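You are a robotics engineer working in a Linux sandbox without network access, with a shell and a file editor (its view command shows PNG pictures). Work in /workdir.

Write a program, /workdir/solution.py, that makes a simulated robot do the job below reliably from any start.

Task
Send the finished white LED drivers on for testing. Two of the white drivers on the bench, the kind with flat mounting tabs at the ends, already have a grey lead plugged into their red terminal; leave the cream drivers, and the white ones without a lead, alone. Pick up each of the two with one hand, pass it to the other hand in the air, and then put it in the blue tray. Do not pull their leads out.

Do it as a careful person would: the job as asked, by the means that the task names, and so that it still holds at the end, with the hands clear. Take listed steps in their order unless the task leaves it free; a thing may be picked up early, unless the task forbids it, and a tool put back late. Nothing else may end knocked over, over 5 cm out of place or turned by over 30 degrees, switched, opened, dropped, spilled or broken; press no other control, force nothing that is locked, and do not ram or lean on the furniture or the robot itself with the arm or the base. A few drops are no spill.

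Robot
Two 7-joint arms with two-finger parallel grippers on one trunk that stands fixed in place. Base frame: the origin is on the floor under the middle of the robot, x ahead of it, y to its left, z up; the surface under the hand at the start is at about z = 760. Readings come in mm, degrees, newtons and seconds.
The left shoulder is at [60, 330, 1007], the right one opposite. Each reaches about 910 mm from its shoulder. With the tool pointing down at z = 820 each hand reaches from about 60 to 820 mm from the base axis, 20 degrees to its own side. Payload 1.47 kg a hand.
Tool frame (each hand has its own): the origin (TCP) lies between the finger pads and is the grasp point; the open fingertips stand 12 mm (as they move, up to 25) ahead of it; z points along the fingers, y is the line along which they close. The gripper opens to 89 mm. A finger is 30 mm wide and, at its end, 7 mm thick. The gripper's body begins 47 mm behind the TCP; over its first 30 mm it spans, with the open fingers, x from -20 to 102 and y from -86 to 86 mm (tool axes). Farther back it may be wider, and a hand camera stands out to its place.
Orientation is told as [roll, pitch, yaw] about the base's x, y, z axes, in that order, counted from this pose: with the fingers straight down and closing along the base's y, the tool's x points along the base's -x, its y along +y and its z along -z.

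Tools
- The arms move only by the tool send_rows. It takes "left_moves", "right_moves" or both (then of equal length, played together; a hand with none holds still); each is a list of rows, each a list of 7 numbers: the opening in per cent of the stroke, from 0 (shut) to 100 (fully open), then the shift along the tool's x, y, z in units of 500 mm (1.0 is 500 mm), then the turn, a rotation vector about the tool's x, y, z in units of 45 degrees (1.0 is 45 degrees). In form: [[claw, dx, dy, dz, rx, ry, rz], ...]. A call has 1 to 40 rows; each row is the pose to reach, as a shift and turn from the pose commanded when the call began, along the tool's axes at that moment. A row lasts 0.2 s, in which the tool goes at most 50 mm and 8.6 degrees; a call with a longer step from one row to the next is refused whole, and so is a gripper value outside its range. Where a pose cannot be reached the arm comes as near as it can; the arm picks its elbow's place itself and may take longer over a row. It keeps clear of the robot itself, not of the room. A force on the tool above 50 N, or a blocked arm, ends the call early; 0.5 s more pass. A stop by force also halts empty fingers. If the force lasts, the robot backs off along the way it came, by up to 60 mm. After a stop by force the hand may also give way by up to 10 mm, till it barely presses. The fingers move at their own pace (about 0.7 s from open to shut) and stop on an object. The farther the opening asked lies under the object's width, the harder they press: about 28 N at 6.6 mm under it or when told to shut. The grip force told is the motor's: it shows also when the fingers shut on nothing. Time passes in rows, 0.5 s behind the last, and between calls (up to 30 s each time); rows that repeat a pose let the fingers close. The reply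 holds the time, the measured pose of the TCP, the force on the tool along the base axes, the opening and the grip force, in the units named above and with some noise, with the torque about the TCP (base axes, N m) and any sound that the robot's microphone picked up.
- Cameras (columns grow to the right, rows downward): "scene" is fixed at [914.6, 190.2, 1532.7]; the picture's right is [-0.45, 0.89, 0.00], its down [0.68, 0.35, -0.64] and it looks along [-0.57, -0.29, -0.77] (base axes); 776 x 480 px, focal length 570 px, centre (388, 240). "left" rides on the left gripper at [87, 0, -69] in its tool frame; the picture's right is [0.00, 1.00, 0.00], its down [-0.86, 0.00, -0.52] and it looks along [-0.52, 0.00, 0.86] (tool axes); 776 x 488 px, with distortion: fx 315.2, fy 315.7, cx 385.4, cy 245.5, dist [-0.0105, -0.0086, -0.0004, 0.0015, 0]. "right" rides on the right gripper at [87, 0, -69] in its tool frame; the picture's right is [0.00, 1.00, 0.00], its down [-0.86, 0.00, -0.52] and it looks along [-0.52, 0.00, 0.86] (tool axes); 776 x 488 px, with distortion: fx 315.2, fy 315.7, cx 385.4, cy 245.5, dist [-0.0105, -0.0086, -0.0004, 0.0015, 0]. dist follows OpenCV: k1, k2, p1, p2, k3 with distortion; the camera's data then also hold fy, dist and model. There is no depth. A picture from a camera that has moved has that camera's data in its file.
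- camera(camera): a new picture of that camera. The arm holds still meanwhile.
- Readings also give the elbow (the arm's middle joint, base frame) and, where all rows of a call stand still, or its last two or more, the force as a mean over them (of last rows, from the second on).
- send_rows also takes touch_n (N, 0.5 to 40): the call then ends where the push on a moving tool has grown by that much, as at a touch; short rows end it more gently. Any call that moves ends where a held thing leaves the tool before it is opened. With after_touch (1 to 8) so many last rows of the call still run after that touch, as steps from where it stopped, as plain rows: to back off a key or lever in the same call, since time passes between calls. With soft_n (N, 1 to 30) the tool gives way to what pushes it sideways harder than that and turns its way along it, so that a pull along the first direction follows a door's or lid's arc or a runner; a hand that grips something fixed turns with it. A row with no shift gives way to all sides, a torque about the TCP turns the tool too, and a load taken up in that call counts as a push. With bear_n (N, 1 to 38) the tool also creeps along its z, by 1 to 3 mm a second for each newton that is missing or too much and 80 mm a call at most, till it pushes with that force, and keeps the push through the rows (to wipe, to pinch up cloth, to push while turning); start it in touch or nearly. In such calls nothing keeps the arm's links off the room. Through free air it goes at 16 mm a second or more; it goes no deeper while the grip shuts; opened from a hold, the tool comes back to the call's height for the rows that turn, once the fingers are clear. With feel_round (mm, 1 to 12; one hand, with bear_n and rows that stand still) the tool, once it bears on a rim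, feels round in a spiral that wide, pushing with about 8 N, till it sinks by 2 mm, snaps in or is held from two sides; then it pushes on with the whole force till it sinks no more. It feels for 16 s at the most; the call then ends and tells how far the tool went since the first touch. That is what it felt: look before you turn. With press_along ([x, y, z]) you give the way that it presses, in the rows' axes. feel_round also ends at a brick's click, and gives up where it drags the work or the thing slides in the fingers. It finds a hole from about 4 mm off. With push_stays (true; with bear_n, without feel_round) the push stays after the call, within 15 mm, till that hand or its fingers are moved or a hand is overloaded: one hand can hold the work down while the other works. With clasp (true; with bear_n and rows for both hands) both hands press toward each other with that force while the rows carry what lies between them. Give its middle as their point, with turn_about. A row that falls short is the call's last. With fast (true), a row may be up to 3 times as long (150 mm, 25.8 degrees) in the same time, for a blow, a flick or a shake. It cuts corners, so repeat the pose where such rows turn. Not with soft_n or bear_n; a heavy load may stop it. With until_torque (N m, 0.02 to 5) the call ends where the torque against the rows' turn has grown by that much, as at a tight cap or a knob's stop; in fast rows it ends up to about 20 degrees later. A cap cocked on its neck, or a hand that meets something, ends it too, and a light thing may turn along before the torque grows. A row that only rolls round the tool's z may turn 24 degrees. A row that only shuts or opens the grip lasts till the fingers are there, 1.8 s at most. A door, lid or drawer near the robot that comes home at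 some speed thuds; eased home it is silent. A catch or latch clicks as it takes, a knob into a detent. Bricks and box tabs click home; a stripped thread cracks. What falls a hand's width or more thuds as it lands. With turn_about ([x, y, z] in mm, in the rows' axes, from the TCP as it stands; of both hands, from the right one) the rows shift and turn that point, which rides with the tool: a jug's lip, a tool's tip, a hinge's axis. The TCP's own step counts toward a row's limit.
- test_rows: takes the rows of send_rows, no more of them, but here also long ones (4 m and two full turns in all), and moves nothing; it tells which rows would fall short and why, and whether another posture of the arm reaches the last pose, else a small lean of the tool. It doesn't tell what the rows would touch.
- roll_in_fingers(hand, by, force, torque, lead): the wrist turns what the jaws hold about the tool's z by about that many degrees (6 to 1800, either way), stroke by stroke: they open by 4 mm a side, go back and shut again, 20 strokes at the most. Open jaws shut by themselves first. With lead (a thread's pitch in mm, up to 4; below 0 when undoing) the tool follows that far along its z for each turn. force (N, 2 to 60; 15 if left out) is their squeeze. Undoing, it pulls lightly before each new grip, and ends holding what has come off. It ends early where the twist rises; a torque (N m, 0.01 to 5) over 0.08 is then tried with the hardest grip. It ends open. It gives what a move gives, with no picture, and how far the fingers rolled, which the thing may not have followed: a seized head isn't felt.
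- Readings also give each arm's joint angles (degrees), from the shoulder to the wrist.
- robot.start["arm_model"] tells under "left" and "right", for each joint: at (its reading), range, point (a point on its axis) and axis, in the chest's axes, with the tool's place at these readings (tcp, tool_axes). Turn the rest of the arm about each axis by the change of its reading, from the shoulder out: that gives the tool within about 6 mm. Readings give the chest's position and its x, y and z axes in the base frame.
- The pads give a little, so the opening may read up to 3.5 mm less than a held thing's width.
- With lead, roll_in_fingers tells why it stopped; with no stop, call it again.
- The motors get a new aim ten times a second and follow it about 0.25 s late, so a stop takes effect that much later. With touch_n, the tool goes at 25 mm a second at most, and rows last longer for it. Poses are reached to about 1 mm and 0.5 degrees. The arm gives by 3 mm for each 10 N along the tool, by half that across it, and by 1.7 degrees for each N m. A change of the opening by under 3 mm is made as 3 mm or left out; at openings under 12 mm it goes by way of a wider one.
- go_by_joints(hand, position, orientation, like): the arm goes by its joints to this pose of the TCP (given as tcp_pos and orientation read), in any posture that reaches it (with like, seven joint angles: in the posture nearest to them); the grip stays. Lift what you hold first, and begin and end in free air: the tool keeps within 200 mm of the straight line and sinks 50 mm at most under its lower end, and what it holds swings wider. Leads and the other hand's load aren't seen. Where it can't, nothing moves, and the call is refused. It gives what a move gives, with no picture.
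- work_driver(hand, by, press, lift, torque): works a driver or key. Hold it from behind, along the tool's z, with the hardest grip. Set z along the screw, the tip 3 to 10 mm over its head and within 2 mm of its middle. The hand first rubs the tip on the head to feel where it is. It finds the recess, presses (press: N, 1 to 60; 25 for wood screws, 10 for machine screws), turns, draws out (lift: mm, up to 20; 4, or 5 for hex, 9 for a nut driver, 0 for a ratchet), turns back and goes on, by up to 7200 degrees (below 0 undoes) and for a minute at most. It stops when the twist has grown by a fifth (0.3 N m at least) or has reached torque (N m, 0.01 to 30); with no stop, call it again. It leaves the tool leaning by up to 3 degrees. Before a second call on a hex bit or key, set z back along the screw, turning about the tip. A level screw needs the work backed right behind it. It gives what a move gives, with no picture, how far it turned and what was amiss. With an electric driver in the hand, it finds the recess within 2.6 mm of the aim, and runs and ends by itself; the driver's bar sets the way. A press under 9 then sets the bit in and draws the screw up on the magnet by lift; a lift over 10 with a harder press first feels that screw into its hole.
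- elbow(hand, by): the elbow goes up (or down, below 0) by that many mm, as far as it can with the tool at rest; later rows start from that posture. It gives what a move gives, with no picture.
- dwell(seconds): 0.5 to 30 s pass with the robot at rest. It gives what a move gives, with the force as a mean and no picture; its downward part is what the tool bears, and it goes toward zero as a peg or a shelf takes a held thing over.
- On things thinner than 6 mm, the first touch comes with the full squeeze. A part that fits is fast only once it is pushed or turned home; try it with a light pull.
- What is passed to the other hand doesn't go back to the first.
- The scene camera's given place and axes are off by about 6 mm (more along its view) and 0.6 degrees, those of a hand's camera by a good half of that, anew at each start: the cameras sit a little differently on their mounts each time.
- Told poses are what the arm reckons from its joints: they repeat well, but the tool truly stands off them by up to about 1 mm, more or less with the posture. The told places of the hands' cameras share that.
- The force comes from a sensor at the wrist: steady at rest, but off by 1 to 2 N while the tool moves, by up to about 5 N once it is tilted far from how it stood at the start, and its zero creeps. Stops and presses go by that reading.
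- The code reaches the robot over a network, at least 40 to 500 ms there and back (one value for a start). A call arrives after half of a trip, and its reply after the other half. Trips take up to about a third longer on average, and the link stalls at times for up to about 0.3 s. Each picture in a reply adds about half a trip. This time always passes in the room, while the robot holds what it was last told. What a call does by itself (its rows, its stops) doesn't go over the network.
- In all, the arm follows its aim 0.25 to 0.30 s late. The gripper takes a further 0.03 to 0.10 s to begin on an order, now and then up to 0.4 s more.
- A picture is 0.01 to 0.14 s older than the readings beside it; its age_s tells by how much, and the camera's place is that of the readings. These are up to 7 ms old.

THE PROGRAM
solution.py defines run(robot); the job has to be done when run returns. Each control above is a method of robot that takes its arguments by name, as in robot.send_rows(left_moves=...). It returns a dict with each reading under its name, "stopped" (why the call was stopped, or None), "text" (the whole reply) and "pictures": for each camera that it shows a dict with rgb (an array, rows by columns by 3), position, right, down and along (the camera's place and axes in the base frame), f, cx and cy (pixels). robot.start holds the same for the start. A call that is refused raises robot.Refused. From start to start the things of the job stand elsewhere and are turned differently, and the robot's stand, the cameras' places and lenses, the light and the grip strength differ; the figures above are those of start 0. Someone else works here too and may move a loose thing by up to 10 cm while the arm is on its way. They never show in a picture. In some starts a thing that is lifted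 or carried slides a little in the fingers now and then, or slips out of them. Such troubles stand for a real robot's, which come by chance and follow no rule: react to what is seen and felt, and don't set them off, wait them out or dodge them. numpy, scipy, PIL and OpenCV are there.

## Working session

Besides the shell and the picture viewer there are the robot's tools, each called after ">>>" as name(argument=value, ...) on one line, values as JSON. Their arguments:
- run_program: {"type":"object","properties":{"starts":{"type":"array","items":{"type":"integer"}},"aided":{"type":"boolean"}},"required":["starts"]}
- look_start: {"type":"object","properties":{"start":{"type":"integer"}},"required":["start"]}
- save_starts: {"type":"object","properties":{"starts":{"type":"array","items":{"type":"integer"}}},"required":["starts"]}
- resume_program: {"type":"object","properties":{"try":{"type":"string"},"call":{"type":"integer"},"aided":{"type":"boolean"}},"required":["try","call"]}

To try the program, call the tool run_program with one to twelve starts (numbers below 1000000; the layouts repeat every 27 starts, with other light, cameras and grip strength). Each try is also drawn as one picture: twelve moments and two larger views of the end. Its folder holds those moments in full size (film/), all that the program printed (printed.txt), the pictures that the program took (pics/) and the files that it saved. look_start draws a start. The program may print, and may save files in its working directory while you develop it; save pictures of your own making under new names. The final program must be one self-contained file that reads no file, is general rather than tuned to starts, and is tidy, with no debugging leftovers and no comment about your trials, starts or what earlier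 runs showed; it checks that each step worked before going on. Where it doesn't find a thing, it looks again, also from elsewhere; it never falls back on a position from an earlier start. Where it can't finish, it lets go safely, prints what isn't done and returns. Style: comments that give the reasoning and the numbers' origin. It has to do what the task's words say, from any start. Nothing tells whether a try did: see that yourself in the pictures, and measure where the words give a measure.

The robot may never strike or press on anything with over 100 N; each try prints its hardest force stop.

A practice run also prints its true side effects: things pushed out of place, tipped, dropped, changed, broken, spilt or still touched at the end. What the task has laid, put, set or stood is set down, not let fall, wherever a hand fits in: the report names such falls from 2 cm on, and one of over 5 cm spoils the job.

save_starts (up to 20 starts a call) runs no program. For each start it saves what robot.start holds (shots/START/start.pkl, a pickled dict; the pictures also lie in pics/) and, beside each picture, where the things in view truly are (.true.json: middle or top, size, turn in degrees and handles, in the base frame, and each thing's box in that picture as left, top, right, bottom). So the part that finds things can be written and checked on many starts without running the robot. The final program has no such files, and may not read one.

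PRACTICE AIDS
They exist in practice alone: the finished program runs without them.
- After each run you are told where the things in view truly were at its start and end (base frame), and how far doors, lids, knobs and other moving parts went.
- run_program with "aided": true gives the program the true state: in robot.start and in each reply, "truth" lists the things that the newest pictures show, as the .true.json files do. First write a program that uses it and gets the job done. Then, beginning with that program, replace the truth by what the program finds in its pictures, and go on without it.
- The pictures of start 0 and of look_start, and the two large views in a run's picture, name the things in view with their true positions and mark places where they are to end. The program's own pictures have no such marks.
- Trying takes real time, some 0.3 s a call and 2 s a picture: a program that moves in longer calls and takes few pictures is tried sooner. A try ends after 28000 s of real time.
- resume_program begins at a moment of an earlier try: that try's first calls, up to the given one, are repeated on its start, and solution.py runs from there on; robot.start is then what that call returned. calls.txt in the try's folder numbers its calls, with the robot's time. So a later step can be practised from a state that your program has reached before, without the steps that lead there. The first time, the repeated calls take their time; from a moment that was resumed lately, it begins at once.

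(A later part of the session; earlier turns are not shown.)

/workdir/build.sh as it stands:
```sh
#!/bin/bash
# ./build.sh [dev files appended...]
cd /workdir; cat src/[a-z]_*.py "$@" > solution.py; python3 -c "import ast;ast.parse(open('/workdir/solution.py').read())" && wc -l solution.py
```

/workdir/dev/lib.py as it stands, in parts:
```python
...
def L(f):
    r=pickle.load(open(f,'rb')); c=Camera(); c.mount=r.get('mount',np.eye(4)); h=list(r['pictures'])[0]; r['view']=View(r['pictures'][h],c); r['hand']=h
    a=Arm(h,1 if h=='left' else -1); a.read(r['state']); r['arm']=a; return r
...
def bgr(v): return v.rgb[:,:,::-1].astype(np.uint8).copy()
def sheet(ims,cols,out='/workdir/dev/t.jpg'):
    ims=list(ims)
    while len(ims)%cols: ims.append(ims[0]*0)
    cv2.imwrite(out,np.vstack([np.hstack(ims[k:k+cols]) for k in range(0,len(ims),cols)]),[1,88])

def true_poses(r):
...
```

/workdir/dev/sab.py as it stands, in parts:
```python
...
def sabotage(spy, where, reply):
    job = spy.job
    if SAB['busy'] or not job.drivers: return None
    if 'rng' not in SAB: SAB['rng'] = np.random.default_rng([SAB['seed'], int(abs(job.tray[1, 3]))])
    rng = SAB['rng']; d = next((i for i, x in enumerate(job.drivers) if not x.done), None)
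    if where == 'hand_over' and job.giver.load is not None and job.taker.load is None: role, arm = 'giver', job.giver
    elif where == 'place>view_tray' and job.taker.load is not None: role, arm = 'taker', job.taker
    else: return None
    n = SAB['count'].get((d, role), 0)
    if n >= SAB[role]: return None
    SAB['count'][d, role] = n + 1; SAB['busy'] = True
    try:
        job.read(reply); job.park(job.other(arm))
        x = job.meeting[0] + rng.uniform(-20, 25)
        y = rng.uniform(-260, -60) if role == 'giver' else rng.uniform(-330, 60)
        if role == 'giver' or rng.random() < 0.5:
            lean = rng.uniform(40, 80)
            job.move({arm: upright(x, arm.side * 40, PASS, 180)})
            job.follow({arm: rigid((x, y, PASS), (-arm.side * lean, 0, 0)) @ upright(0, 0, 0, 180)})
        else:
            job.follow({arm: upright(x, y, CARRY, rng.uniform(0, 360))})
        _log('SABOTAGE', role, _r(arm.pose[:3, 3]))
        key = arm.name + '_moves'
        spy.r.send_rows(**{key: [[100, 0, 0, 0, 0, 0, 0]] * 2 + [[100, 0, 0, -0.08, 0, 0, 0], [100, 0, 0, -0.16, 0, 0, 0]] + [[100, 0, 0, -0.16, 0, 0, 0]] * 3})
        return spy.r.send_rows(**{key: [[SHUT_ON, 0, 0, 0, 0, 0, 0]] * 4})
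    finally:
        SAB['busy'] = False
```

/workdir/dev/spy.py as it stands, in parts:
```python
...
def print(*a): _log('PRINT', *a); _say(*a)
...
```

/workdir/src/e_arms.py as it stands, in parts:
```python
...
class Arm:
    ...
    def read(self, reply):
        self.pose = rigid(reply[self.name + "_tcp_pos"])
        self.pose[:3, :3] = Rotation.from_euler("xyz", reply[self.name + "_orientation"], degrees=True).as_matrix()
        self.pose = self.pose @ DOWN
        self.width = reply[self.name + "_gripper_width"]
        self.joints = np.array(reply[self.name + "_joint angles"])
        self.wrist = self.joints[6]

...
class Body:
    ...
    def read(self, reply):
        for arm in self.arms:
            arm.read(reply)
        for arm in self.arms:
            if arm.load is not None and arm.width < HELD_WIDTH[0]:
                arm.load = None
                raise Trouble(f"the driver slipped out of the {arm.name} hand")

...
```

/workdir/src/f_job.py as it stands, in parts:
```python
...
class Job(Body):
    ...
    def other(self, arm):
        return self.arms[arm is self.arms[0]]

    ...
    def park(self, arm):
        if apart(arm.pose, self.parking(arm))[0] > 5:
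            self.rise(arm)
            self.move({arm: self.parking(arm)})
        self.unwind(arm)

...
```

>>> run_program(starts=[1,2,3,16,24], aided=true)

```text
start 1: the program ran to its end; ended at 129 s after 65 calls; force stops 0; side effects: tray wired was pushed out of place; picture: runs/025_start1/film.png
truly, at the start (base frame, mm): wired flanged led driver middle [555.0, 127.0, 770.0], turned -137.0 degrees; tray wired top [566.0, -143.0, 763.0], turned -94.0 degrees; wired flanged led driver middle [632.0, 222.0, 770.0], turned 147.0 degrees; flanged led driver middle [655.0, 302.0, 833.0], turned 27.0 degrees; flanged led driver middle [684.0, 335.0, 874.0], turned 30.0 degrees; lead cable middle [572.0, 195.0, 772.0], turned to 1.6 degrees (shut 0.0, open 75.0); flanged led driver middle [653.0, 305.0, 812.0], turned 28.0 degrees; output lead middle [552.0, 166.0, 772.0], turned -137.0 degrees; flanged led driver middle [683.0, 337.0, 853.0], turned 30.0 degrees; terminal release button middle [543.0, 153.0, 775.0], slid to -0.0 (shut 0.0, open 2.0); lead plug middle [601.0, 238.0, 766.0], turned to 0.4 degrees (shut 0.0, open 75.0); flanged led driver middle [683.0, 336.0, 833.0], turned 30.0 degrees; flanged led driver middle [654.0, 303.0, 791.0], turned 28.0 degrees; flanged led driver middle [720.0, 350.0, 874.0], turned 30.0 degrees; flanged led driver middle [682.0, 338.0, 812.0], turned 31.0 degrees; terminal release button middle [654.0, 240.0, 775.0], slid to -0.0 (shut 0.0, open 2.0)
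truly, at the end (base frame, mm): wired flanged led driver middle [547.0, -115.0, 779.0], turned 85.0 degrees; tray wired top [565.0, -86.0, 763.0], turned -96.0 degrees; wired flanged led driver middle [632.0, 222.0, 770.0], turned 147.0 degrees; terminal screwdriver middle [519.0, 489.0, 768.0], turned 60.0 degrees; flanged led driver middle [684.0, 335.0, 874.0], turned 30.0 degrees; led driver middle [616.0, 433.0, 770.0], turned -157.0 degrees; lead plug middle [585.0, -225.0, 811.0], turned to 2.0 degrees (shut 0.0, open 75.0); flanged led driver middle [655.0, 302.0, 833.0], turned 27.0 degrees; flanged led driver middle [653.0, 305.0, 812.0], turned 28.0 degrees; flanged led driver middle [654.0, 303.0, 791.0], turned 28.0 degrees; flanged led driver middle [720.0, 350.0, 874.0], turned 30.0 degrees; lead cable middle [579.0, -173.0, 799.0], turned to -3.6 degrees (shut 0.0, open 75.0); flanged led driver middle [655.0, 302.0, 770.0], turned 28.0 degrees; output lead middle [575.0, -141.0, 788.0], turned 85.0 degrees; output lead middle [669.0, 235.0, 770.0], turned 147.0 degrees; terminal release button middle [573.0, -124.0, 786.0], slid to -0.0 (shut 0.0, open 2.0)
truly, parts that move: lead cable turns from 0 (shut) to 75 (open) degrees: 1.6 at the start, -3.6 to 1.6 on the way, -3.6 at the end; terminal release button slides from 0 (shut) to 2 (open) mm: -0 at the start, -0 to -0 on the way, -0 at the end; lead plug turns from 0 (shut) to 75 (open) degrees: 0.4 at the start, 0.4 to 2 on the way, 2 at the end; lead cable turns from 0 (shut) to 75 (open) degrees: 1.6 at the start, 1.6 to 1.6 on the way, 1.6 at the end; lead plug turns from 0 (shut) to 75 (open) degrees: 0.4 at the start, 0.4 to 0.4 on the way, 0.4 at the end; lead plug turns from 0 (shut)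 to 75 (open) degrees: -0.9 at the start, -0.9 to 0.2 on the way, 0.2 at the end; lead plug turns from 0 (shut) to 75 (open) degrees: -1.4 at the start, -1.4 to -1.4 on the way, -1.4 at the end; lead cable turns from 0 (shut) to 75 (open) degrees: -1.2 at the start, -1.2 to -1.2 on the way, -1.2 at the end
Setback: sabotage.
Setback: data.
Not done: 2 of the two drivers not set down in the tray.

start 2: the program ran to its end; ended at 134 s after 65 calls; force stops 0; side effects: none; picture: runs/025_start2/film.png
truly, at the start (base frame, mm): wired flanged led driver middle [505.0, 127.0, 770.0], turned -137.0 degrees; tray wired top [506.0, -69.0, 763.0], turned -40.0 degrees; wired flanged led driver middle [582.0, 222.0, 770.0], turned 147.0 degrees; flanged led driver middle [634.0, 335.0, 874.0], turned 30.0 degrees; flanged led driver middle [605.0, 302.0, 833.0], turned 27.0 degrees; flanged led driver middle [633.0, 337.0, 853.0], turned 30.0 degrees; flanged led driver middle [603.0, 305.0, 812.0], turned 28.0 degrees; flanged led driver middle [633.0, 336.0, 833.0], turned 30.0 degrees; flanged led driver middle [670.0, 350.0, 874.0], turned 30.0 degrees; lead cable middle [522.0, 195.0, 772.0], turned to 1.6 degrees (shut 0.0, open 75.0); flanged led driver middle [604.0, 303.0, 791.0], turned 28.0 degrees; lead plug middle [551.0, 238.0, 766.0], turned to 0.4 degrees (shut 0.0, open 75.0); output lead middle [502.0, 166.0, 772.0], turned -137.0 degrees; flanged led driver middle [632.0, 338.0, 812.0], turned 31.0 degrees; flanged led driver middle [668.0, 353.0, 853.0], turned 29.0 degrees; terminal release button middle [493.0, 153.0, 775.0], slid to -0.0 (shut 0.0, open 2.0)
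truly, at the end (base frame, mm): wired flanged led driver middle [497.0, -77.0, 778.0], turned 80.0 degrees; tray wired top [509.0, -44.0, 763.0], turned -47.0 degrees; wired flanged led driver middle [582.0, 222.0, 770.0], turned 147.0 degrees; terminal screwdriver middle [469.0, 489.0, 768.0], turned 60.0 degrees; flanged led driver middle [634.0, 335.0, 874.0], turned 30.0 degrees; terminal release button middle [564.0, 458.0, 779.0], slid to -0.0 (shut 0.0, open 2.0); flanged led driver middle [605.0, 302.0, 833.0], turned 27.0 degrees; flanged led driver middle [633.0, 337.0, 853.0], turned 30.0 degrees; led driver middle [566.0, 433.0, 770.0], turned -157.0 degrees; flanged led driver middle [603.0, 305.0, 812.0], turned 28.0 degrees; flanged led driver middle [633.0, 336.0, 833.0], turned 30.0 degrees; flanged led driver middle [670.0, 350.0, 874.0], turned 30.0 degrees; flanged led driver middle [632.0, 338.0, 812.0], turned 31.0 degrees; flanged led driver middle [604.0, 303.0, 791.0], turned 28.0 degrees; flanged led driver middle [668.0, 353.0, 853.0], turned 29.0 degrees; lead plug middle [525.0, -190.0, 808.0], turned to 0.4 degrees (shut 0.0, open 75.0)
truly, parts that move: lead cable turns from 0 (shut) to 75 (open) degrees: 1.6 at the start, -5.2 to 1.6 on the way, -5.2 at the end; lead plug turns from 0 (shut) to 75 (open) degrees: 0.4 at the start, 0.4 to 0.4 on the way, 0.4 at the end; terminal release button slides from 0 (shut) to 2 (open) mm: -0 at the start, -0 to -0 on the way, -0 at the end; lead plug turns from 0 (shut) to 75 (open) degrees: 0.4 at the start, 0.4 to 0.4 on the way, 0.4 at the end; lead plug turns from 0 (shut) to 75 (open) degrees: -0.9 at the start, -0.9 to -0.9 on the way, -0.9 at the end; lead plug turns from 0 (shut) to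 75 (open) degrees: -0.9 at the start, -0.9 to -0.9 on the way, -0.9 at the end; lead plug turns from 0 (shut) to 75 (open) degrees: -1.4 at the start, -1.4 to -1.4 on the way, -1.4 at the end; lead cable turns from 0 (shut) to 75 (open) degrees: 1.6 at the start, 1.6 to 1.6 on the way, 1.6 at the end
Setback: sabotage.
Setback: data.
Not done: 2 of the two drivers not set down in the tray.

start 3: the program ran to its end; ended at 123 s after 65 calls; force stops 0; side effects: none; picture: runs/025_start3/film.png
truly, at the start (base frame, mm): wired flanged led driver middle [455.0, 127.0, 770.0], turned -137.0 degrees; tray wired top [497.0, -221.0, 763.0], turned -112.0 degrees; wired flanged led driver middle [532.0, 222.0, 770.0], turned 147.0 degrees; terminal release button middle [443.0, 153.0, 775.0], slid to -0.0 (shut 0.0, open 2.0); output lead middle [452.0, 166.0, 772.0], turned -137.0 degrees; lead cable middle [472.0, 195.0, 772.0], turned to 1.6 degrees (shut 0.0, open 75.0); lead plug middle [462.0, 86.0, 769.0], turned to -1.4 degrees (shut 0.0, open 75.0); lead plug middle [492.0, 144.0, 764.0], turned to -0.9 degrees (shut 0.0, open 75.0); lead cable middle [511.0, 105.0, 767.0], turned to -1.2 degrees (shut 0.0, open 75.0); lead cable middle [448.0, 74.0, 762.0], turned to -0.6 degrees (shut 0.0, open 75.0); lead plug middle [453.0, 64.0, 766.0], turned to -0.2 degrees (shut 0.0, open 75.0); lead cable middle [499.0, 90.0, 765.0], turned to -0.2 degrees (shut 0.0, open 75.0); output lead middle [486.0, 88.0, 762.0], turned -68.0 degrees; flanged led driver middle [555.0, 302.0, 833.0], turned 27.0 degrees; lead plug middle [482.0, 55.0, 768.0], turned to -0.5 degrees (shut 0.0, open 75.0); lead cable middle [523.0, 88.0, 768.0], turned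 to -1.0 degrees (shut 0.0, open 75.0)
truly, at the end (base frame, mm): wired flanged led driver middle [387.0, -136.0, 770.0], turned 57.0 degrees; tray wired top [494.0, -199.0, 763.0], turned -114.0 degrees; wired flanged led driver middle [532.0, 222.0, 770.0], turned 147.0 degrees; flanged led driver middle [584.0, 335.0, 874.0], turned 30.0 degrees; terminal screwdriver middle [419.0, 489.0, 768.0], turned 60.0 degrees; flanged led driver middle [583.0, 337.0, 853.0], turned 30.0 degrees; flanged led driver middle [555.0, 302.0, 833.0], turned 27.0 degrees; flanged led driver middle [583.0, 336.0, 833.0], turned 30.0 degrees; terminal release button middle [514.0, 458.0, 779.0], slid to -0.0 (shut 0.0, open 2.0); flanged led driver middle [620.0, 350.0, 874.0], turned 30.0 degrees; flanged led driver middle [553.0, 305.0, 812.0], turned 28.0 degrees; led driver middle [516.0, 433.0, 770.0], turned -157.0 degrees; flanged led driver middle [618.0, 353.0, 853.0], turned 29.0 degrees; flanged led driver middle [582.0, 338.0, 812.0], turned 31.0 degrees; flanged led driver middle [554.0, 303.0, 791.0], turned 28.0 degrees; flanged led driver middle [616.0, 356.0, 833.0], turned 29.0 degrees
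truly, parts that move: terminal release button slides from 0 (shut) to 2 (open) mm: -0 at the start, -0 to -0 on the way, -0 at the end; lead cable turns from 0 (shut) to 75 (open) degrees: 1.6 at the start, 1.5 to 1.6 on the way, 1.5 at the end; lead plug turns from 0 (shut) to 75 (open) degrees: -1.4 at the start, -1.4 to -1.4 on the way, -1.4 at the end; lead plug turns from 0 (shut) to 75 (open) degrees: -0.9 at the start, -0.9 to 0.1 on the way, 0.1 at the end; lead cable turns from 0 (shut) to 75 (open) degrees: -1.2 at the start, -1.2 to -1.2 on the way, -1.2 at the end; lead cable turns from 0 (shut) to 75 (open) degrees: -0.6 at the start, -0.6 to -0.6 on the way, -0.6 at the end; lead plug turns from 0 (shut) to 75 (open) degrees: -0.2 at the start, -0.2 to -0.2 on the way, -0.2 at the end; lead cable turns from 0 (shut) to 75 (open) degrees: -0.2 at the start, -0.3 to -0.2 on the way, -0.3 at the end
Setback: sabotage.
Setback: data.
Not done: 2 of the two drivers not set down in the tray.

start 16: the program ran to its end; ended at 141 s after 65 calls; force stops 0; side effects: none; picture: runs/025_start16/film.png
truly, at the start (base frame, mm): wired flanged led driver middle [555.0, 177.0, 770.0], turned -137.0 degrees; tray wired top [548.0, -241.0, 763.0], turned 170.0 degrees; wired flanged led driver middle [632.0, 272.0, 770.0], turned 147.0 degrees; lead plug middle [501.0, 101.0, 764.0], turned to -0.7 degrees (shut 0.0, open 75.0); terminal release button middle [543.0, 203.0, 775.0], slid to -0.0 (shut 0.0, open 2.0); output lead middle [552.0, 216.0, 772.0], turned -137.0 degrees; lead plug middle [562.0, 136.0, 769.0], turned to -1.4 degrees (shut 0.0, open 75.0); lead plug middle [553.0, 114.0, 766.0], turned to -0.2 degrees (shut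 0.0, open 75.0); lead cable middle [548.0, 124.0, 762.0], turned to -0.6 degrees (shut 0.0, open 75.0); lead plug middle [582.0, 105.0, 768.0], turned to -0.5 degrees (shut 0.0, open 75.0); lead cable middle [572.0, 245.0, 772.0], turned to 1.6 degrees (shut 0.0, open 75.0); output lead middle [586.0, 138.0, 762.0], turned -68.0 degrees; lead plug middle [592.0, 194.0, 764.0], turned to -0.9 degrees (shut 0.0, open 75.0); lead cable middle [599.0, 140.0, 765.0], turned to -0.2 degrees (shut 0.0, open 75.0); lead plug middle [599.0, 126.0, 764.0], turned to 0.0 degrees (shut 0.0, open 75.0); lead cable middle [611.0, 155.0, 767.0], turned to -1.2 degrees (shut 0.0, open 75.0)
truly, at the end (base frame, mm): wired flanged led driver middle [528.0, -165.0, 776.0], turned 87.0 degrees; tray wired top [548.0, -209.0, 763.0], turned 170.0 degrees; wired flanged led driver middle [632.0, 272.0, 770.0], turned 147.0 degrees; terminal screwdriver middle [519.0, 539.0, 768.0], turned 60.0 degrees; lead plug middle [572.0, -275.0, 801.0], turned to -5.8 degrees (shut 0.0, open 75.0); flanged led driver middle [655.0, 352.0, 833.0], turned 27.0 degrees; flanged led driver middle [684.0, 385.0, 874.0], turned 30.0 degrees; flanged led driver middle [653.0, 355.0, 812.0], turned 28.0 degrees; flanged led driver middle [683.0, 387.0, 853.0], turned 30.0 degrees; led driver middle [616.0, 483.0, 770.0], turned -157.0 degrees; TO TEST tray middle [548.0, -209.0, 780.0], turned 170.0 degrees; output lead middle [556.0, -191.0, 781.0], turned 87.0 degrees; flanged led driver middle [720.0, 400.0, 874.0], turned 30.0 degrees; flanged led driver middle [655.0, 352.0, 770.0], turned 28.0 degrees; terminal release button middle [554.0, -175.0, 782.0], slid to -0.0 (shut 0.0, open 2.0); lead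 plug middle [592.0, 194.0, 764.0], turned to 0.1 degrees (shut 0.0, open 75.0)
truly, parts that move: lead plug turns from 0 (shut) to 75 (open) degrees: -0.7 at the start, -0.7 to -0.6 on the way, -0.6 at the end; terminal release button slides from 0 (shut) to 2 (open) mm: -0 at the start, -0 to -0 on the way, -0 at the end; lead plug turns from 0 (shut) to 75 (open) degrees: -1.4 at the start, -1.4 to -1.4 on the way, -1.4 at the end; lead plug turns from 0 (shut) to 75 (open) degrees: -0.2 at the start, -0.2 to -0.2 on the way, -0.2 at the end; lead cable turns from 0 (shut) to 75 (open) degrees: -0.6 at the start, -0.6 to -0.6 on the way, -0.6 at the end; lead plug turns from 0 (shut) to 75 (open) degrees: -0.5 at the start, -0.5 to -0.5 on the way, -0.5 at the end; lead cable turns from 0 (shut) to 75 (open) degrees: 1.6 at the start, 1.6 to 1.6 on the way, 1.6 at the end; lead plug turns from 0 (shut) to 75 (open) degrees: -0.9 at the start, -0.9 to 0.1 on the way, 0.1 at the end
Setback: sabotage.
Setback: data.
Not done: 2 of the two drivers not set down in the tray.

start 24: the program ran to its end; ended at 129 s after 65 calls; force stops 0; side effects: none; picture: runs/025_start24/film.png
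truly, at the start (base frame, mm): wired flanged led driver middle [505.0, 177.0, 770.0], turned -137.0 degrees; tray wired top [498.0, -64.0, 763.0], turned -103.0 degrees; wired flanged led driver middle [582.0, 272.0, 770.0], turned 147.0 degrees; TO TEST tray middle [498.0, -64.0, 780.0], turned -103.0 degrees; flanged led driver middle [634.0, 385.0, 874.0], turned 30.0 degrees; flanged led driver middle [605.0, 352.0, 833.0], turned 27.0 degrees; terminal release button middle [493.0, 203.0, 775.0], slid to -0.0 (shut 0.0, open 2.0); output lead middle [502.0, 216.0, 772.0], turned -137.0 degrees; lead cable middle [522.0, 245.0, 772.0], turned to 1.6 degrees (shut 0.0, open 75.0); flanged led driver middle [633.0, 387.0, 853.0], turned 30.0 degrees; lead plug middle [596.0, 40.0, 765.0], turned to -0.8 degrees (shut 0.0, open 75.0); lead plug middle [451.0, 101.0, 764.0], turned to -0.7 degrees (shut 0.0, open 75.0); flanged led driver middle [603.0, 355.0, 812.0], turned 28.0 degrees; lead plug middle [551.0, 288.0, 766.0], turned to 0.4 degrees (shut 0.0, open 75.0); lead plug middle [542.0, 194.0, 764.0], turned to -0.9 degrees (shut 0.0, open 75.0); lead plug middle [512.0, 136.0, 769.0], turned to -1.4 degrees (shut 0.0, open 75.0)
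truly, at the end (base frame, mm): wired flanged led driver middle [479.0, -68.0, 779.0], turned 88.0 degrees; tray wired top [499.0, -27.0, 763.0], turned -104.0 degrees; wired flanged led driver middle [582.0, 272.0, 770.0], turned 147.0 degrees; terminal screwdriver middle [469.0, 539.0, 768.0], turned 60.0 degrees; flanged led driver middle [634.0, 385.0, 874.0], turned 30.0 degrees; flanged led driver middle [605.0, 352.0, 833.0], turned 27.0 degrees; flanged led driver middle [633.0, 387.0, 853.0], turned 30.0 degrees; flanged led driver middle [603.0, 355.0, 812.0], turned 28.0 degrees; flanged led driver middle [633.0, 386.0, 833.0], turned 30.0 degrees; flanged led driver middle [604.0, 353.0, 791.0], turned 28.0 degrees; led driver middle [566.0, 483.0, 770.0], turned -157.0 degrees; terminal release button middle [564.0, 508.0, 779.0], slid to -0.0 (shut 0.0, open 2.0); flanged led driver middle [670.0, 400.0, 874.0], turned 30.0 degrees; flanged led driver middle [632.0, 388.0, 812.0], turned 31.0 degrees; flanged led driver middle [668.0, 403.0, 853.0], turned 29.0 degrees; flanged led driver middle [605.0, 352.0, 770.0], turned 28.0 degrees
truly, parts that move: terminal release button slides from 0 (shut) to 2 (open) mm: -0 at the start, -0 to -0 on the way, -0 at the end; lead cable turns from 0 (shut) to 75 (open) degrees: 1.6 at the start, -2.8 to 1.6 on the way, -2.8 at the end; lead plug turns from 0 (shut) to 75 (open) degrees: -0.8 at the start, -0.8 to -0.8 on the way, -0.8 at the end; lead plug turns from 0 (shut) to 75 (open) degrees: -0.7 at the start, -0.7 to -0.7 on the way, -0.7 at the end; lead plug turns from 0 (shut) to 75 (open) degrees: 0.4 at the start, 0.4 to 0.4 on the way, 0.4 at the end; lead plug turns from 0 (shut) to 75 (open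) degrees: -0.9 at the start, -0.9 to 0.1 on the way, 0.1 at the end; lead plug turns from 0 (shut) to 75 (open) degrees: -1.4 at the start, -1.4 to -1.4 on the way, -1.4 at the end; lead cable turns from 0 (shut) to 75 (open) degrees: 1.6 at the start, 1.6 to 1.6 on the way, 1.6 at the end
Setback: sabotage.
Setback: data.
Not done: 2 of the two drivers not set down in the tray.
```

```bash
cd /workdir; python3 - <<'E'
exec(open('dev/lib.py').read())
ims=[]
for run in sorted(glob.glob('runs/025_*')):
    fs=sorted(glob.glob(run+'/*.pkl')); print(run,len(fs),[l.strip() for l in open(run+'/log.txt') if l.startswith(('SAB','PRINT'))][:2])
    r=L(fs[-8]); ims.append(cv2.resize(bgr(r['view'])[:330,130:650],None,fx=0.8,fy=0.8))
    for c,R in true_poses(r): print('   ',c, None if R is None else (np.degrees(np.arccos(R[2,2])).round(), np.degrees(np.arcsin(R[2,0])).round()))
sheet(ims,3)
E
```

```text
runs/025_start1 22 ['SABOTAGE [551.0, -112.5, 849.0]', 'PRINT Setback: sabotage.']
    [ 547. -115.  779.] (np.float64(18.0), np.float64(-1.0))
    [632. 222. 770.] None
runs/025_start16 22 ['SABOTAGE [537.4, -150.4, 829.2]', 'PRINT Setback: sabotage.']
    [ 528. -165.  776.] (np.float64(7.0), np.float64(0.0))
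    [632. 272. 770.] None
runs/025_start2 22 ['SABOTAGE [496.0, -68.7, 832.4]', 'PRINT Setback: sabotage.']
    [497. -77. 778.] (np.float64(18.0), np.float64(-3.0))
    [582. 222. 770.] None
runs/025_start24 22 ['SABOTAGE [487.9, -64.4, 824.3]', 'PRINT Setback: sabotage.']
    [479. -68. 779.] (np.float64(18.0), np.float64(-1.0))
    [582. 272. 770.] None
runs/025_start3 22 ['SABOTAGE [442.3, -113.6, 829.3]', 'PRINT Setback: sabotage.']
    [ 387. -136.  770.] (np.float64(0.0), np.float64(-0.0))
    [532. 222. 770.] None
```

View /workdir/dev/t.jpg

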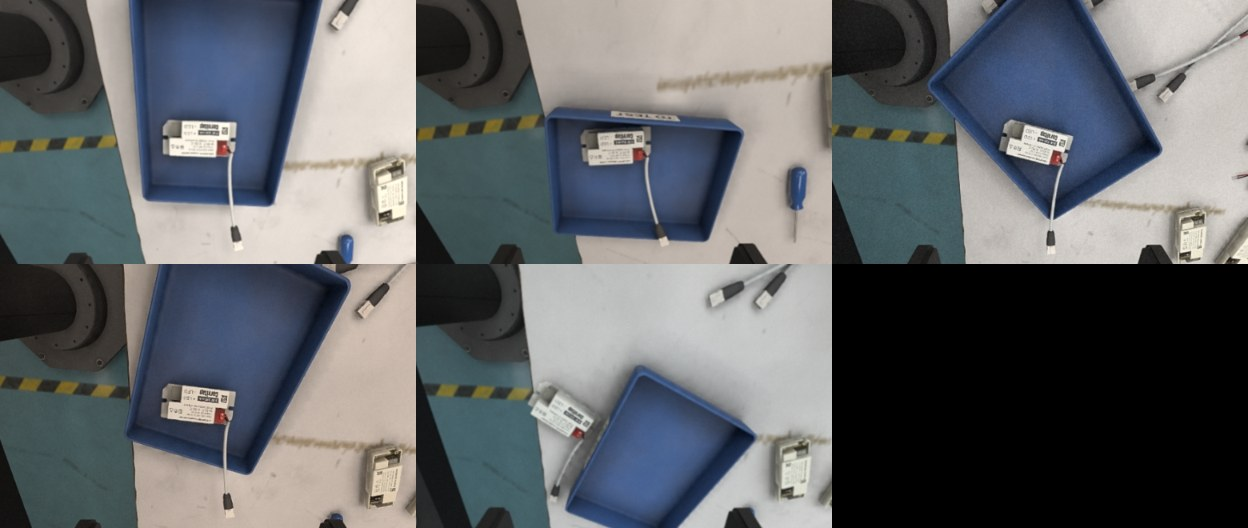

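```bash
cd /workdir
sed -i "s/where == 'place' and/where == 'place>view_tray' and/; s/seed=1, giver=2, taker=1/seed=5, giver=1, taker=1/" dev/sab.py
python3 - <<'E'
p='/workdir/dev/sab.py'; s=open(p).read()
s=s.replace("job.read(reply); job.park(job.other(arm))","job.read(reply); job.park(job.other(arm))").replace("lean = rng.uniform(65, 90)","lean = rng.uniform(40, 80)")
open(p,'w').write(s)
E
./build.sh dev/spy.py dev/sab.py
```

```text
1244 solution.py
```

>>> run_program(starts=[2,5,6,9], aided=true)

```text
start 2: the program ran to its end; ended at 454 s after 159 calls; force stops 0; side effects: wired flanged on the floor; fitted lead on the floor; wired flanged was dropped, not set down; picture: runs/026_start2/film.png
truly, at the start (base frame, mm): wired flanged led driver middle [505.0, 127.0, 770.0], turned -137.0 degrees; tray wired top [506.0, -69.0, 763.0], turned -40.0 degrees; wired flanged led driver middle [582.0, 222.0, 770.0], turned 147.0 degrees; flanged led driver middle [634.0, 335.0, 874.0], turned 30.0 degrees; flanged led driver middle [605.0, 302.0, 833.0], turned 27.0 degrees; flanged led driver middle [633.0, 337.0, 853.0], turned 30.0 degrees; flanged led driver middle [603.0, 305.0, 812.0], turned 28.0 degrees; flanged led driver middle [633.0, 336.0, 833.0], turned 30.0 degrees; flanged led driver middle [670.0, 350.0, 874.0], turned 30.0 degrees; lead cable middle [522.0, 195.0, 772.0], turned to 1.6 degrees (shut 0.0, open 75.0); flanged led driver middle [604.0, 303.0, 791.0], turned 28.0 degrees; lead plug middle [551.0, 238.0, 766.0], turned to 0.4 degrees (shut 0.0, open 75.0); output lead middle [502.0, 166.0, 772.0], turned -137.0 degrees; flanged led driver middle [632.0, 338.0, 812.0], turned 31.0 degrees; flanged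 led driver middle [668.0, 353.0, 853.0], turned 29.0 degrees; terminal release button middle [493.0, 153.0, 775.0], slid to -0.0 (shut 0.0, open 2.0)
truly, at the end (base frame, mm): wired flanged led driver middle [182.0, -181.0, 10.0], turned 141.0 degrees; tray wired top [513.0, -65.0, 763.0], turned -37.0 degrees; wired flanged led driver middle [472.0, -48.0, 774.0], turned 143.0 degrees; terminal screwdriver middle [469.0, 489.0, 768.0], turned 60.0 degrees; flanged led driver middle [634.0, 335.0, 874.0], turned 30.0 degrees; flanged led driver middle [633.0, 337.0, 853.0], turned 30.0 degrees; flanged led driver middle [605.0, 302.0, 833.0], turned 27.0 degrees; led driver middle [566.0, 433.0, 770.0], turned -157.0 degrees; flanged led driver middle [603.0, 305.0, 812.0], turned 28.0 degrees; flanged led driver middle [633.0, 336.0, 833.0], turned 30.0 degrees; flanged led driver middle [670.0, 350.0, 874.0], turned 30.0 degrees; flanged led driver middle [632.0, 338.0, 812.0], turned 31.0 degrees; flanged led driver middle [604.0, 303.0, 791.0], turned 28.0 degrees; flanged led driver middle [668.0, 353.0, 853.0], turned 29.0 degrees; flanged led driver middle [666.0, 356.0, 833.0], turned 29.0 degrees; flanged led driver middle [633.0, 336.0, 791.0], turned 30.0 degrees
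truly, parts that move: lead cable turns from 0 (shut) to 75 (open) degrees: 1.6 at the start, -1.8 to 3.2 on the way, 3.2 at the end; lead plug turns from 0 (shut) to 75 (open) degrees: 0.4 at the start, 0.1 to 1 on the way, 1 at the end; terminal release button slides from 0 (shut) to 2 (open) mm: -0 at the start, -0 to -0 on the way, -0 at the end; lead plug turns from 0 (shut) to 75 (open) degrees: 0.4 at the start, 0.4 to 0.4 on the way, 0.4 at the end; lead plug turns from 0 (shut) to 75 (open) degrees: -0.9 at the start, -0.9 to 0.2 on the way, 0.1 at the end; lead plug turns from 0 (shut) to 75 (open) degrees: -0.9 at the start, -0.9 to -0.9 on the way, -0.9 at the end; lead plug turns from 0 (shut) to 75 (open) degrees: -1.4 at the start, -1.4 to -1.4 on the way, -1.4 at the end; lead cable turns from 0 (shut) to 75 (open) degrees: 1.6 at the start, 1.6 to 1.6 on the way, 1.6 at the end
Setback: the driver slipped out of the left hand.
Setback: the driver slipped out of the right hand.
Setback: it was lost and could not be found again.
Not done: 1 of the two drivers not set down in the tray.

start 5: the program ran to its end; ended at 629 s after 288 calls; force stops 0; side effects: lead was pushed out of place; picture: runs/026_start5/film.png
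truly, at the start (base frame, mm): wired flanged led driver middle [505.0, 127.0, 770.0], turned -137.0 degrees; tray wired top [475.0, -333.0, 763.0], turned 69.0 degrees; wired flanged led driver middle [582.0, 222.0, 770.0], turned 147.0 degrees; TO TEST tray middle [475.0, -333.0, 780.0], turned 69.0 degrees; lead plug middle [451.0, 51.0, 764.0], turned to -0.7 degrees (shut 0.0, open 75.0); terminal release button middle [493.0, 153.0, 775.0], slid to -0.0 (shut 0.0, open 2.0); lead plug middle [512.0, 86.0, 769.0], turned to -1.4 degrees (shut 0.0, open 75.0); lead plug middle [503.0, 64.0, 766.0], turned to -0.2 degrees (shut 0.0, open 75.0); output lead middle [502.0, 166.0, 772.0], turned -137.0 degrees; lead cable middle [498.0, 74.0, 762.0], turned to -0.6 degrees (shut 0.0, open 75.0); lead plug middle [532.0, 55.0, 768.0], turned to -0.5 degrees (shut 0.0, open 75.0); output lead middle [536.0, 88.0, 762.0], turned -68.0 degrees; lead cable middle [522.0, 195.0, 772.0], turned to 1.6 degrees (shut 0.0, open 75.0); lead cable middle [549.0, 90.0, 765.0], turned to -0.2 degrees (shut 0.0, open 75.0); lead plug middle [549.0, 76.0, 764.0], turned to 0.0 degrees (shut 0.0, open 75.0); lead plug middle [542.0, 144.0, 764.0], turned to -0.9 degrees (shut 0.0, open 75.0)
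truly, at the end (base frame, mm): wired flanged led driver middle [484.0, -290.0, 774.0], turned 70.0 degrees; tray wired top [472.0, -336.0, 763.0], turned 72.0 degrees; wired flanged led driver middle [448.0, -377.0, 779.0], turned -105.0 degrees; terminal release button middle [425.0, -362.0, 786.0], slid to -0.0 (shut 0.0, open 2.0); output lead middle [425.0, -346.0, 782.0], turned -105.0 degrees; lead plug middle [400.0, -377.0, 768.0], turned to 0.9 degrees (shut 0.0, open 75.0); lead cable middle [434.0, -314.0, 785.0], turned to -6.5 degrees (shut 0.0, open 75.0); lead cable middle [428.0, -333.0, 770.0], turned to -7.4 degrees (shut 0.0, open 75.0); TO TEST tray middle [472.0, -336.0, 780.0], turned 72.0 degrees; output lead middle [447.0, -303.0, 773.0], turned 70.0 degrees; lead plug middle [446.0, -262.0, 790.0], turned to -1.8 degrees (shut 0.0, open 75.0); flanged led driver middle [634.0, 335.0, 874.0], turned 30.0 degrees; flanged led driver middle [605.0, 302.0, 833.0], turned 27.0 degrees; lead plug middle [541.0, 144.0, 764.0], turned to 0.1 degrees (shut 0.0, open 75.0); lead plug middle [573.0, 129.0, 776.0], turned to -0.5 degrees (shut 0.0, open 75.0); lead cable middle [594.0, 149.0, 763.0], turned to -0.5 degrees (shut 0.0, open 75.0)
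truly, parts that move: lead plug turns from 0 (shut) to 75 (open) degrees: -0.7 at the start, -0.7 to -0.7 on the way, -0.7 at the end; terminal release button slides from 0 (shut) to 2 (open) mm: -0 at the start, -0 to -0 on the way, -0 at the end; lead plug turns from 0 (shut) to 75 (open) degrees: -1.4 at the start, -1.4 to -1.4 on the way, -1.4 at the end; lead plug turns from 0 (shut) to 75 (open) degrees: -0.2 at the start, -0.2 to -0.2 on the way, -0.2 at the end; lead cable turns from 0 (shut) to 75 (open) degrees: -0.6 at the start, -0.6 to -0.6 on the way, -0.6 at the end; lead plug turns from 0 (shut) to 75 (open) degrees: -0.5 at the start, -0.5 to -0.5 on the way, -0.5 at the end; lead cable turns from 0 (shut) to 75 (open) degrees: 1.6 at the start, 1.5 to 1.6 on the way, 1.5 at the end; lead cable turns from 0 (shut) to 75 (open) degrees: -0.2 at the start, -0.2 to -0.2 on the way, -0.2 at the end
Setback: the driver slipped out of the left hand.
Setback: the driver slipped out of the right hand.
Setback: the driver is not where it was.
Setback: the driver is not where it was.
Setback: the driver slipped out of the left hand.
Setback: the driver slipped out of the right hand.
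Setback: the tray is not where it was.
Setback: the tray is not where it was.
Setback: the tray is not where it was.
Both drivers lie in the tray.

start 6: the program ran to its end; ended at 469 s after 207 calls; force stops 0; side effects: none; picture: runs/026_start6/film.png
truly, at the start (base frame, mm): wired flanged led driver middle [505.0, 77.0, 770.0], turned -137.0 degrees; tray wired top [496.0, -252.0, 763.0], turned 96.0 degrees; wired flanged led driver middle [582.0, 172.0, 770.0], turned 147.0 degrees; output lead middle [502.0, 116.0, 772.0], turned -137.0 degrees; terminal release button middle [493.0, 103.0, 775.0], slid to -0.0 (shut 0.0, open 2.0); lead cable middle [522.0, 145.0, 772.0], turned to 1.6 degrees (shut 0.0, open 75.0); flanged led driver middle [605.0, 252.0, 833.0], turned 27.0 degrees; lead plug middle [551.0, 188.0, 766.0], turned to 0.4 degrees (shut 0.0, open 75.0); flanged led driver middle [634.0, 285.0, 874.0], turned 30.0 degrees; flanged led driver middle [603.0, 255.0, 812.0], turned 28.0 degrees; lead plug middle [542.0, 94.0, 764.0], turned to -0.9 degrees (shut 0.0, open 75.0); flanged led driver middle [633.0, 287.0, 853.0], turned 30.0 degrees; lead plug middle [512.0, 36.0, 769.0], turned to -1.4 degrees (shut 0.0, open 75.0); flanged led driver middle [604.0, 253.0, 791.0], turned 28.0 degrees; lead cable middle [498.0, 24.0, 762.0], turned to -0.6 degrees (shut 0.0, open 75.0); terminal release button middle [604.0, 190.0, 775.0], slid to -0.0 (shut 0.0, open 2.0)
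truly, at the end (base frame, mm): wired flanged led driver middle [485.0, -215.0, 774.0], turned 96.0 degrees; tray wired top [497.0, -253.0, 763.0], turned 96.0 degrees; wired flanged led driver middle [486.0, -296.0, 774.0], turned -84.0 degrees; terminal screwdriver middle [469.0, 439.0, 768.0], turned 60.0 degrees; terminal release button middle [459.0, -290.0, 779.0], slid to -0.0 (shut 0.0, open 2.0); output lead middle [454.0, -275.0, 774.0], turned -84.0 degrees; lead cable middle [450.0, -242.0, 774.0], turned to 1.0 degrees (shut 0.0, open 75.0); lead plug middle [546.0, -319.0, 770.0], turned to 0.2 degrees (shut 0.0, open 75.0); flanged led driver middle [634.0, 285.0, 874.0], turned 30.0 degrees; lead cable middle [528.0, -269.0, 776.0], turned to 1.7 degrees (shut 0.0, open 75.0); TO TEST tray middle [497.0, -253.0, 780.0], turned 96.0 degrees; output lead middle [517.0, -236.0, 776.0], turned 96.0 degrees; flanged led driver middle [605.0, 252.0, 833.0], turned 27.0 degrees; terminal release button middle [512.0, -221.0, 779.0], slid to -0.0 (shut 0.0, open 2.0); flanged led driver middle [603.0, 255.0, 812.0], turned 28.0 degrees; lead plug middle [444.0, -189.0, 769.0], turned to 0.3 degrees (shut 0.0, open 75.0)
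truly, parts that move: terminal release button slides from 0 (shut) to 2 (open) mm: -0 at the start, -0 to -0 on the way, -0 at the end; lead cable turns from 0 (shut) to 75 (open) degrees: 1.6 at the start, 1.5 to 1.6 on the way, 1.5 at the end; lead plug turns from 0 (shut) to 75 (open) degrees: 0.4 at the start, 0.4 to 0.4 on the way, 0.4 at the end; lead plug turns from 0 (shut) to 75 (open) degrees: -0.9 at the start, -0.9 to 0.1 on the way, 0.1 at the end; lead plug turns from 0 (shut) to 75 (open) degrees: -1.4 at the start, -1.4 to -1.4 on the way, -1.4 at the end; lead cable turns from 0 (shut) to 75 (open) degrees: -0.6 at the start, -0.6 to -0.6 on the way, -0.6 at the end; lead cable turns from 0 (shut) to 75 (open) degrees: 1.6 at the start, -9.5 to 3.5 on the way, 1.2 at the end; lead plug turns from 0 (shut) to 75 (open) degrees: 0.4 at the start, -5.6 to 1.2 on the way, 1.2 at the end
Setback: the driver slipped out of the left hand.
Setback: the driver slipped out of the right hand.
Setback: the driver slipped out of the right hand.
Both drivers lie in the tray.

start 9: the program ran to its end; ended at 715 s after 310 calls; force stops 0; side effects: none; picture: runs/026_start9/film.png
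truly, at the start (base frame, mm): wired flanged led driver middle [555.0, 127.0, 770.0], turned -137.0 degrees; tray wired top [550.0, -135.0, 763.0], turned 173.0 degrees; wired flanged led driver middle [632.0, 222.0, 770.0], turned 147.0 degrees; output lead middle [552.0, 166.0, 772.0], turned -137.0 degrees; terminal release button middle [543.0, 153.0, 775.0], slid to -0.0 (shut 0.0, open 2.0); lead cable middle [572.0, 195.0, 772.0], turned to 1.6 degrees (shut 0.0, open 75.0); flanged led driver middle [655.0, 302.0, 833.0], turned 27.0 degrees; flanged led driver middle [684.0, 335.0, 874.0], turned 30.0 degrees; lead plug middle [601.0, 238.0, 766.0], turned to 0.4 degrees (shut 0.0, open 75.0); flanged led driver middle [653.0, 305.0, 812.0], turned 28.0 degrees; flanged led driver middle [683.0, 337.0, 853.0], turned 30.0 degrees; lead plug middle [592.0, 144.0, 764.0], turned to -0.9 degrees (shut 0.0, open 75.0); flanged led driver middle [654.0, 303.0, 791.0], turned 28.0 degrees; flanged led driver middle [683.0, 336.0, 833.0], turned 30.0 degrees; lead plug middle [562.0, 86.0, 769.0], turned to -1.4 degrees (shut 0.0, open 75.0); terminal release button middle [654.0, 240.0, 775.0], slid to -0.0 (shut 0.0, open 2.0)
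truly, at the end (base frame, mm): wired flanged led driver middle [508.0, -128.0, 774.0], turned 174.0 degrees; tray wired top [554.0, -129.0, 763.0], turned 174.0 degrees; wired flanged led driver middle [598.0, -123.0, 774.0], turned -6.0 degrees; terminal screwdriver middle [519.0, 489.0, 768.0], turned 60.0 degrees; flanged led driver middle [684.0, 335.0, 874.0], turned 30.0 degrees; led driver middle [616.0, 433.0, 770.0], turned -157.0 degrees; flanged led driver middle [655.0, 302.0, 833.0], turned 27.0 degrees; flanged led driver middle [683.0, 337.0, 853.0], turned 30.0 degrees; flanged led driver middle [653.0, 305.0, 812.0], turned 28.0 degrees; flanged led driver middle [683.0, 336.0, 833.0], turned 30.0 degrees; flanged led driver middle [654.0, 303.0, 791.0], turned 28.0 degrees; flanged led driver middle [682.0, 338.0, 812.0], turned 31.0 degrees; lead plug middle [506.0, 635.0, 769.0], turned to 0.6 degrees (shut 0.0, open 75.0); flanged led driver middle [720.0, 350.0, 874.0], turned 30.0 degrees; output lead middle [530.0, -160.0, 773.0], turned 174.0 degrees; flanged led driver middle [718.0, 353.0, 853.0], turned 29.0 degrees
truly, parts that move: terminal release button slides from 0 (shut) to 2 (open) mm: -0 at the start, -0 to -0 on the way, -0 at the end; lead cable turns from 0 (shut) to 75 (open) degrees: 1.6 at the start, -3.6 to 3.3 on the way, -3.4 at the end; lead plug turns from 0 (shut) to 75 (open) degrees: 0.4 at the start, 0.4 to 0.4 on the way, 0.4 at the end; lead plug turns from 0 (shut) to 75 (open) degrees: -0.9 at the start, -0.9 to 0.2 on the way, 0.1 at the end; lead plug turns from 0 (shut) to 75 (open) degrees: -1.4 at the start, -1.4 to -1.4 on the way, -1.4 at the end; lead cable turns from 0 (shut) to 75 (open) degrees: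 1.6 at the start, 1.6 to 1.6 on the way, 1.6 at the end; lead cable turns from 0 (shut) to 75 (open) degrees: -1.2 at the start, -1.2 to -1.2 on the way, -1.2 at the end; lead cable turns from 0 (shut) to 75 (open) degrees: -0.6 at the start, -0.6 to -0.6 on the way, -0.6 at the end
Setback: the driver slipped out of the right hand.
Setback: the driver slipped out of the left hand.
Setback: the driver slipped out of the right hand.
Both drivers lie in the tray.
```

```bash
cd /workdir; for s in 2 5 6 9; do echo "== $s"; python3 dev/ev.py 026_start$s | tail -n +2 | cut -c1-520; done
```

```text
== 2
#39 SABOTAGE giver [555.7, -88.2, 980.1] 
#39 driver slipped out of the left hand. 15_r:Lt3m88l01e2 15_r:Lt11m75l42e4 15_r:Lt1m92l11e1 15_r:Lt16m76l52e7 16_l:Lt1m85l38e4 16_l:Lt1m85l38e4 16_l:Lt1m85l38e4 16_l:Lt24m65l01e15 16_l:Lt1m85l37e4 17_l:Lt3m81l16e3 #59gripw35.6 #66hand_over #67hand_over 
#73 SABOTAGE taker [538.1, -191.7, 981.7] 
#73 driver slipped out of the right hand. 27_r:Lt4m89l09e3 27_r:Lt4m9l11e2 27_r:Lt4m93l0e3 27_r:Lt2m91l09e1 27_r:Lt4m91l11e2 27_r:Lt5m93l0e3 33_r:Lt7m64l08e6 33_r:Lt11m92l0e8 33_r:Lt2m92l1e1 33_r:Lt5m93l0e4 33_r:Lt15m75l1e12 39_r:Lt1m91l14e2 39_r:Lt2m88l02e3 39_r:Lt8m73l13e8 39_r:Lt10m69l02e25 45_r:Lt1m91l12e1 45_r:Lt2m87l06e1 45_r:Lt2m91l12e1 45_r:Lt1m88l05e0 
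#119 Setback: it was lost and could not be found again. 46_l:Lt2m92l14e2 47_l:Lt0m87l25e1 #132gripw35.6 #139hand_over #140hand_over #150set_down 51_r:Pt1m92l38e5 
#155 Not done: 1 of the two drivers not set down in the tray.
== 5
#40 SABOTAGE giver [559.6, -88.1, 979.6] 
#40 driver slipped out of the left hand. 15_r:Lt5m89l15e2 15_r:Lt3m89l01e3 15_r:Lt4m79l13e4 15_r:Lt5m86l14e5 15_r:Lt2m92l12e4 16_r:Lt4m9l13e2 17_r:Lt3m84l15e1 #57gripw35.6 #65set_down 19_l:Lt4m93l15e2 20_l:Lt2m9l17e1 #76gripw35.6 #83hand_over #84hand_over 
#88 SABOTAGE taker [525.3, -14.3, 949.5] 
#88 driver slipped out of the right hand. 24_r:Lt4m88l0e3 24_r:Pt4m92l14e3 24_r:Pt6m8l21e4 24_r:Lt1m93l07e3 24_r:Pt3m88l19e2 25_r:Pt10m69l2e5 25_r:Pt11m68l2e5 25_r:Pt11m69l19e5 26_r:Pt9m59l03e5 
#102 driver is not where it was. 29_r:Lt7m72l0e4 29_r:Pt2m91l16e1 29_r:Pt2m92l24e2 29_r:Lt1m92l13e3 29_r:Pt6m88l17e5 30_r:Pt9m71l25e4 30_r:Pt9m71l25e4 30_r:Pt9m7l25e5 30_r:Pt10m68l22e6 
#117 driver is not where it was. 34_r:Lt16m65l0e12 34_r:Pt2m92l18e1 34_r:Pt2m92l25e2 34_r:Lt1m92l11e3 34_r:Pt7m89l18e5 35_r:Pt9m71l24e5 35_r:Pt9m71l25e5 35_r:Pt10m7l23e5 36_r:Pt7m61l03e4 37_r:Pt10m7l24e5 37_r:Pt9m71l24e5 #135slide #136touch #137slide 38_r:Pt11m69l18e5 38_r:Pt11m68l21e6 38_r:Pt10m69l18e5 39_r:Pt7m64l02e3 #146gripw36.4 #155set_down 42_r:Pt1m92l46e4 43_l:Lt2m91l12e2 44_l:Lt1m85l12e1 #169gripw35.6 
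#174 SABOTAGE giver [541.2, -235.2, 979.4] 
#174 driver slipped out of the left hand. 47_r:Lt4m91l17e2 47_r:Pt4m89l3e2 47_r:Lt9m78l15e3 47_r:Pt1m91l36e4 47_r:Lt8m83l16e7 47_r:Pt5m88l55e2 48_r:Lt3m88l19e1 #187slide #188touch #189slide 49_r:Lt3m89l19e1 50_r:Lt2m86l17e1 #198gripw35.6 #206set_down 52_l:Lt2m93l16e2 53_l:Lt3m88l2e1 #217gripw35.6 #224hand_over #225hand_over 
#231 SABOTAGE taker [549.3, -197.7, 980.1] 
#231 driver slipped out of the right hand. 57_r:Lt14m88l19e2 57_r:Pt6m87l31e2 57_r:Lt15m88l25e3 57_r:Pt6m84l35e2 57_r:Lt17m67l17e8 57_r:Pt9m87l65e3 58_r:Lt9m88l29e3 59_r:Lt11m9l42e2 #246touch #247gripw36.9 
#253 tray is not where it was. 
#259 tray is not where it was. 
#265 tray is not where it was. #275set_down 68_r:Pt0m92l33e5 68_r:Lt11m64l52e3 68_r:Lt11m66l53e3 68_r:Lt11m66l52e2 68_r:Lt9m59l5e4 68_r:Pt0m92l34e5 
#280 Both drivers lie in the tray.
== 6
#40 SABOTAGE giver [525.2, -170.7, 980.8] 
#40 driver slipped out of the left hand. 15_r:Lt4m86l0e2 15_r:Lt1m91l05e1 15_r:Lt12m7l08e1 16_r:Lt11m88l13e2 17_r:Lt12m88l08e2 #57touch #59gripw35.7 #67set_down 19_l:Lt3m92l28e2 20_l:Lt3m89l23e1 #78gripw35.7 #85hand_over #86hand_over 
#91 SABOTAGE taker [531.5, -305.3, 979.7] 
#91 driver slipped out of the right hand. 24_r:Lt8m85l3e6 25_r:Lt6m84l29e4 26_r:Lt6m87l14e5 #107gripw38.4 #116set_down 29_r:Lt9m64l3e3 29_r:Lt11m6l32e4 29_r:Lt11m61l31e4 29_r:Lt23m66l01e15 30_l:Lt2m9l22e1 31_l:Lt3m82l29e1 #130gripw35.7 
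#135 SABOTAGE giver [528.7, -217.3, 980.1] #141hand_over #142hand_over 
#147 SABOTAGE taker [562.4, -187.5, 979.6] 
#147 driver slipped out of the right hand. 35_r:Lt34m76l23e5 36_r:Lt28m82l16e4 #158slide #159touch #160slide 37_r:Lt21m73l15e8 37_r:Lt5m59l02e2 38_r:Lt29m69l05e18 38_r:Lt34m6l05e12 38_r:Lt23m74l13e11 38_r:Lt9m59l08e3 39_r:Lt13m83l23e7 40_r:Lt26m71l11e14 40_r:Lt23m73l15e11 #170slide #171touch #172slide 41_r:Lt35m69l2e7 41_r:Lt37m71l2e8 41_r:Lt24m77l28e4 41_r:Lt38m71l19e8 41_r:Lt24m8l27e2 42_r:Lt24m84l27e3 43_r:Lt24m79l22e6 43_r:Lt24m79l22e6 43_r:Lt24m79l22e6 #181touch #183gripw37.2 #193set_down 46_r:Lt32m79l34e17 46
#199 Both drivers lie in the tray.
== 9
#40 SABOTAGE giver [613.6, -176.6, 980.2] #46hand_over #47hand_over 
#52 SABOTAGE taker [595.7, -175.4, 980.3] 
#52 driver slipped out of the right hand. 16_r:Pt8m77l43e2 16_r:Pt7m79l55e3 17_r:Pt2m86l39e3 #65slide #66touch #67slide 18_r:Pt2m87l4e4 19_r:Pt1m87l03e3 #75gripw36.7 #84set_down 22_r:Pt2m91l45e3 23_l:Lt3m92l16e2 24_l:Lt1m87l18e1 #98gripw35.5 
#103 SABOTAGE giver [593.4, -68.5, 980.2] 
#103 driver slipped out of the left hand. 27_r:Pt0m91l42e5 27_r:Pt1m92l29e5 27_r:Pt8m85l42e2 27_r:Pt8m74l4e10 27_r:Pt5m79l28e3 27_r:Pt27m64l12e24 33_r:Lt16m74l14e3 33_r:Pt9m87l47e2 33_r:Lt23m71l0e2 33_r:Pt7m91l54e1 33_r:Lt27m78l08e4 33_r:Pt4m85l57e4 34_r:Lt21m65l11e7 34_r:Lt19m62l12e8 34_r:Lt17m61l12e8 34_r:Lt21m66l11e7 34_r:Lt17m61l11e7 34_r:Lt14m59l12e9 #127slide #128touch #129slide 35_r:Lt19m64l11e8 35_r:Lt18m62l11e8 35_r:Lt18m6l11e9 35_r:Lt19m63l11e7 35_r:Pt6m6l61e1 36_r:Lt20m63l12e6 36_r:Lt18m59l13e9 36_r:Lt20
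#253 SABOTAGE taker [594.4, 6.6, 950.4] 
#253 driver slipped out of the right hand. 64_l:Pt2m93l17e2 64_l:Pt1m91l35e5 64_l:Pt10m86l1e7 64_l:Pt17m84l09e11 64_l:Pt5m87l35e1 65_r:Pt2m86l19e2 66_r:Pt3m79l08e2 66_r:Pt3m79l08e2 66_r:Pt3m78l08e2 #272touch 67_r:Pt4m86l23e3 #276slide #277touch #278slide 68_r:Pt3m89l22e1 69_r:Pt1m85l11e0 #287gripw36.7 #297set_down 72_r:Pt5m83l62e2 72_r:Pt2m91l29e4 
#302 Both drivers lie in the tray.
```

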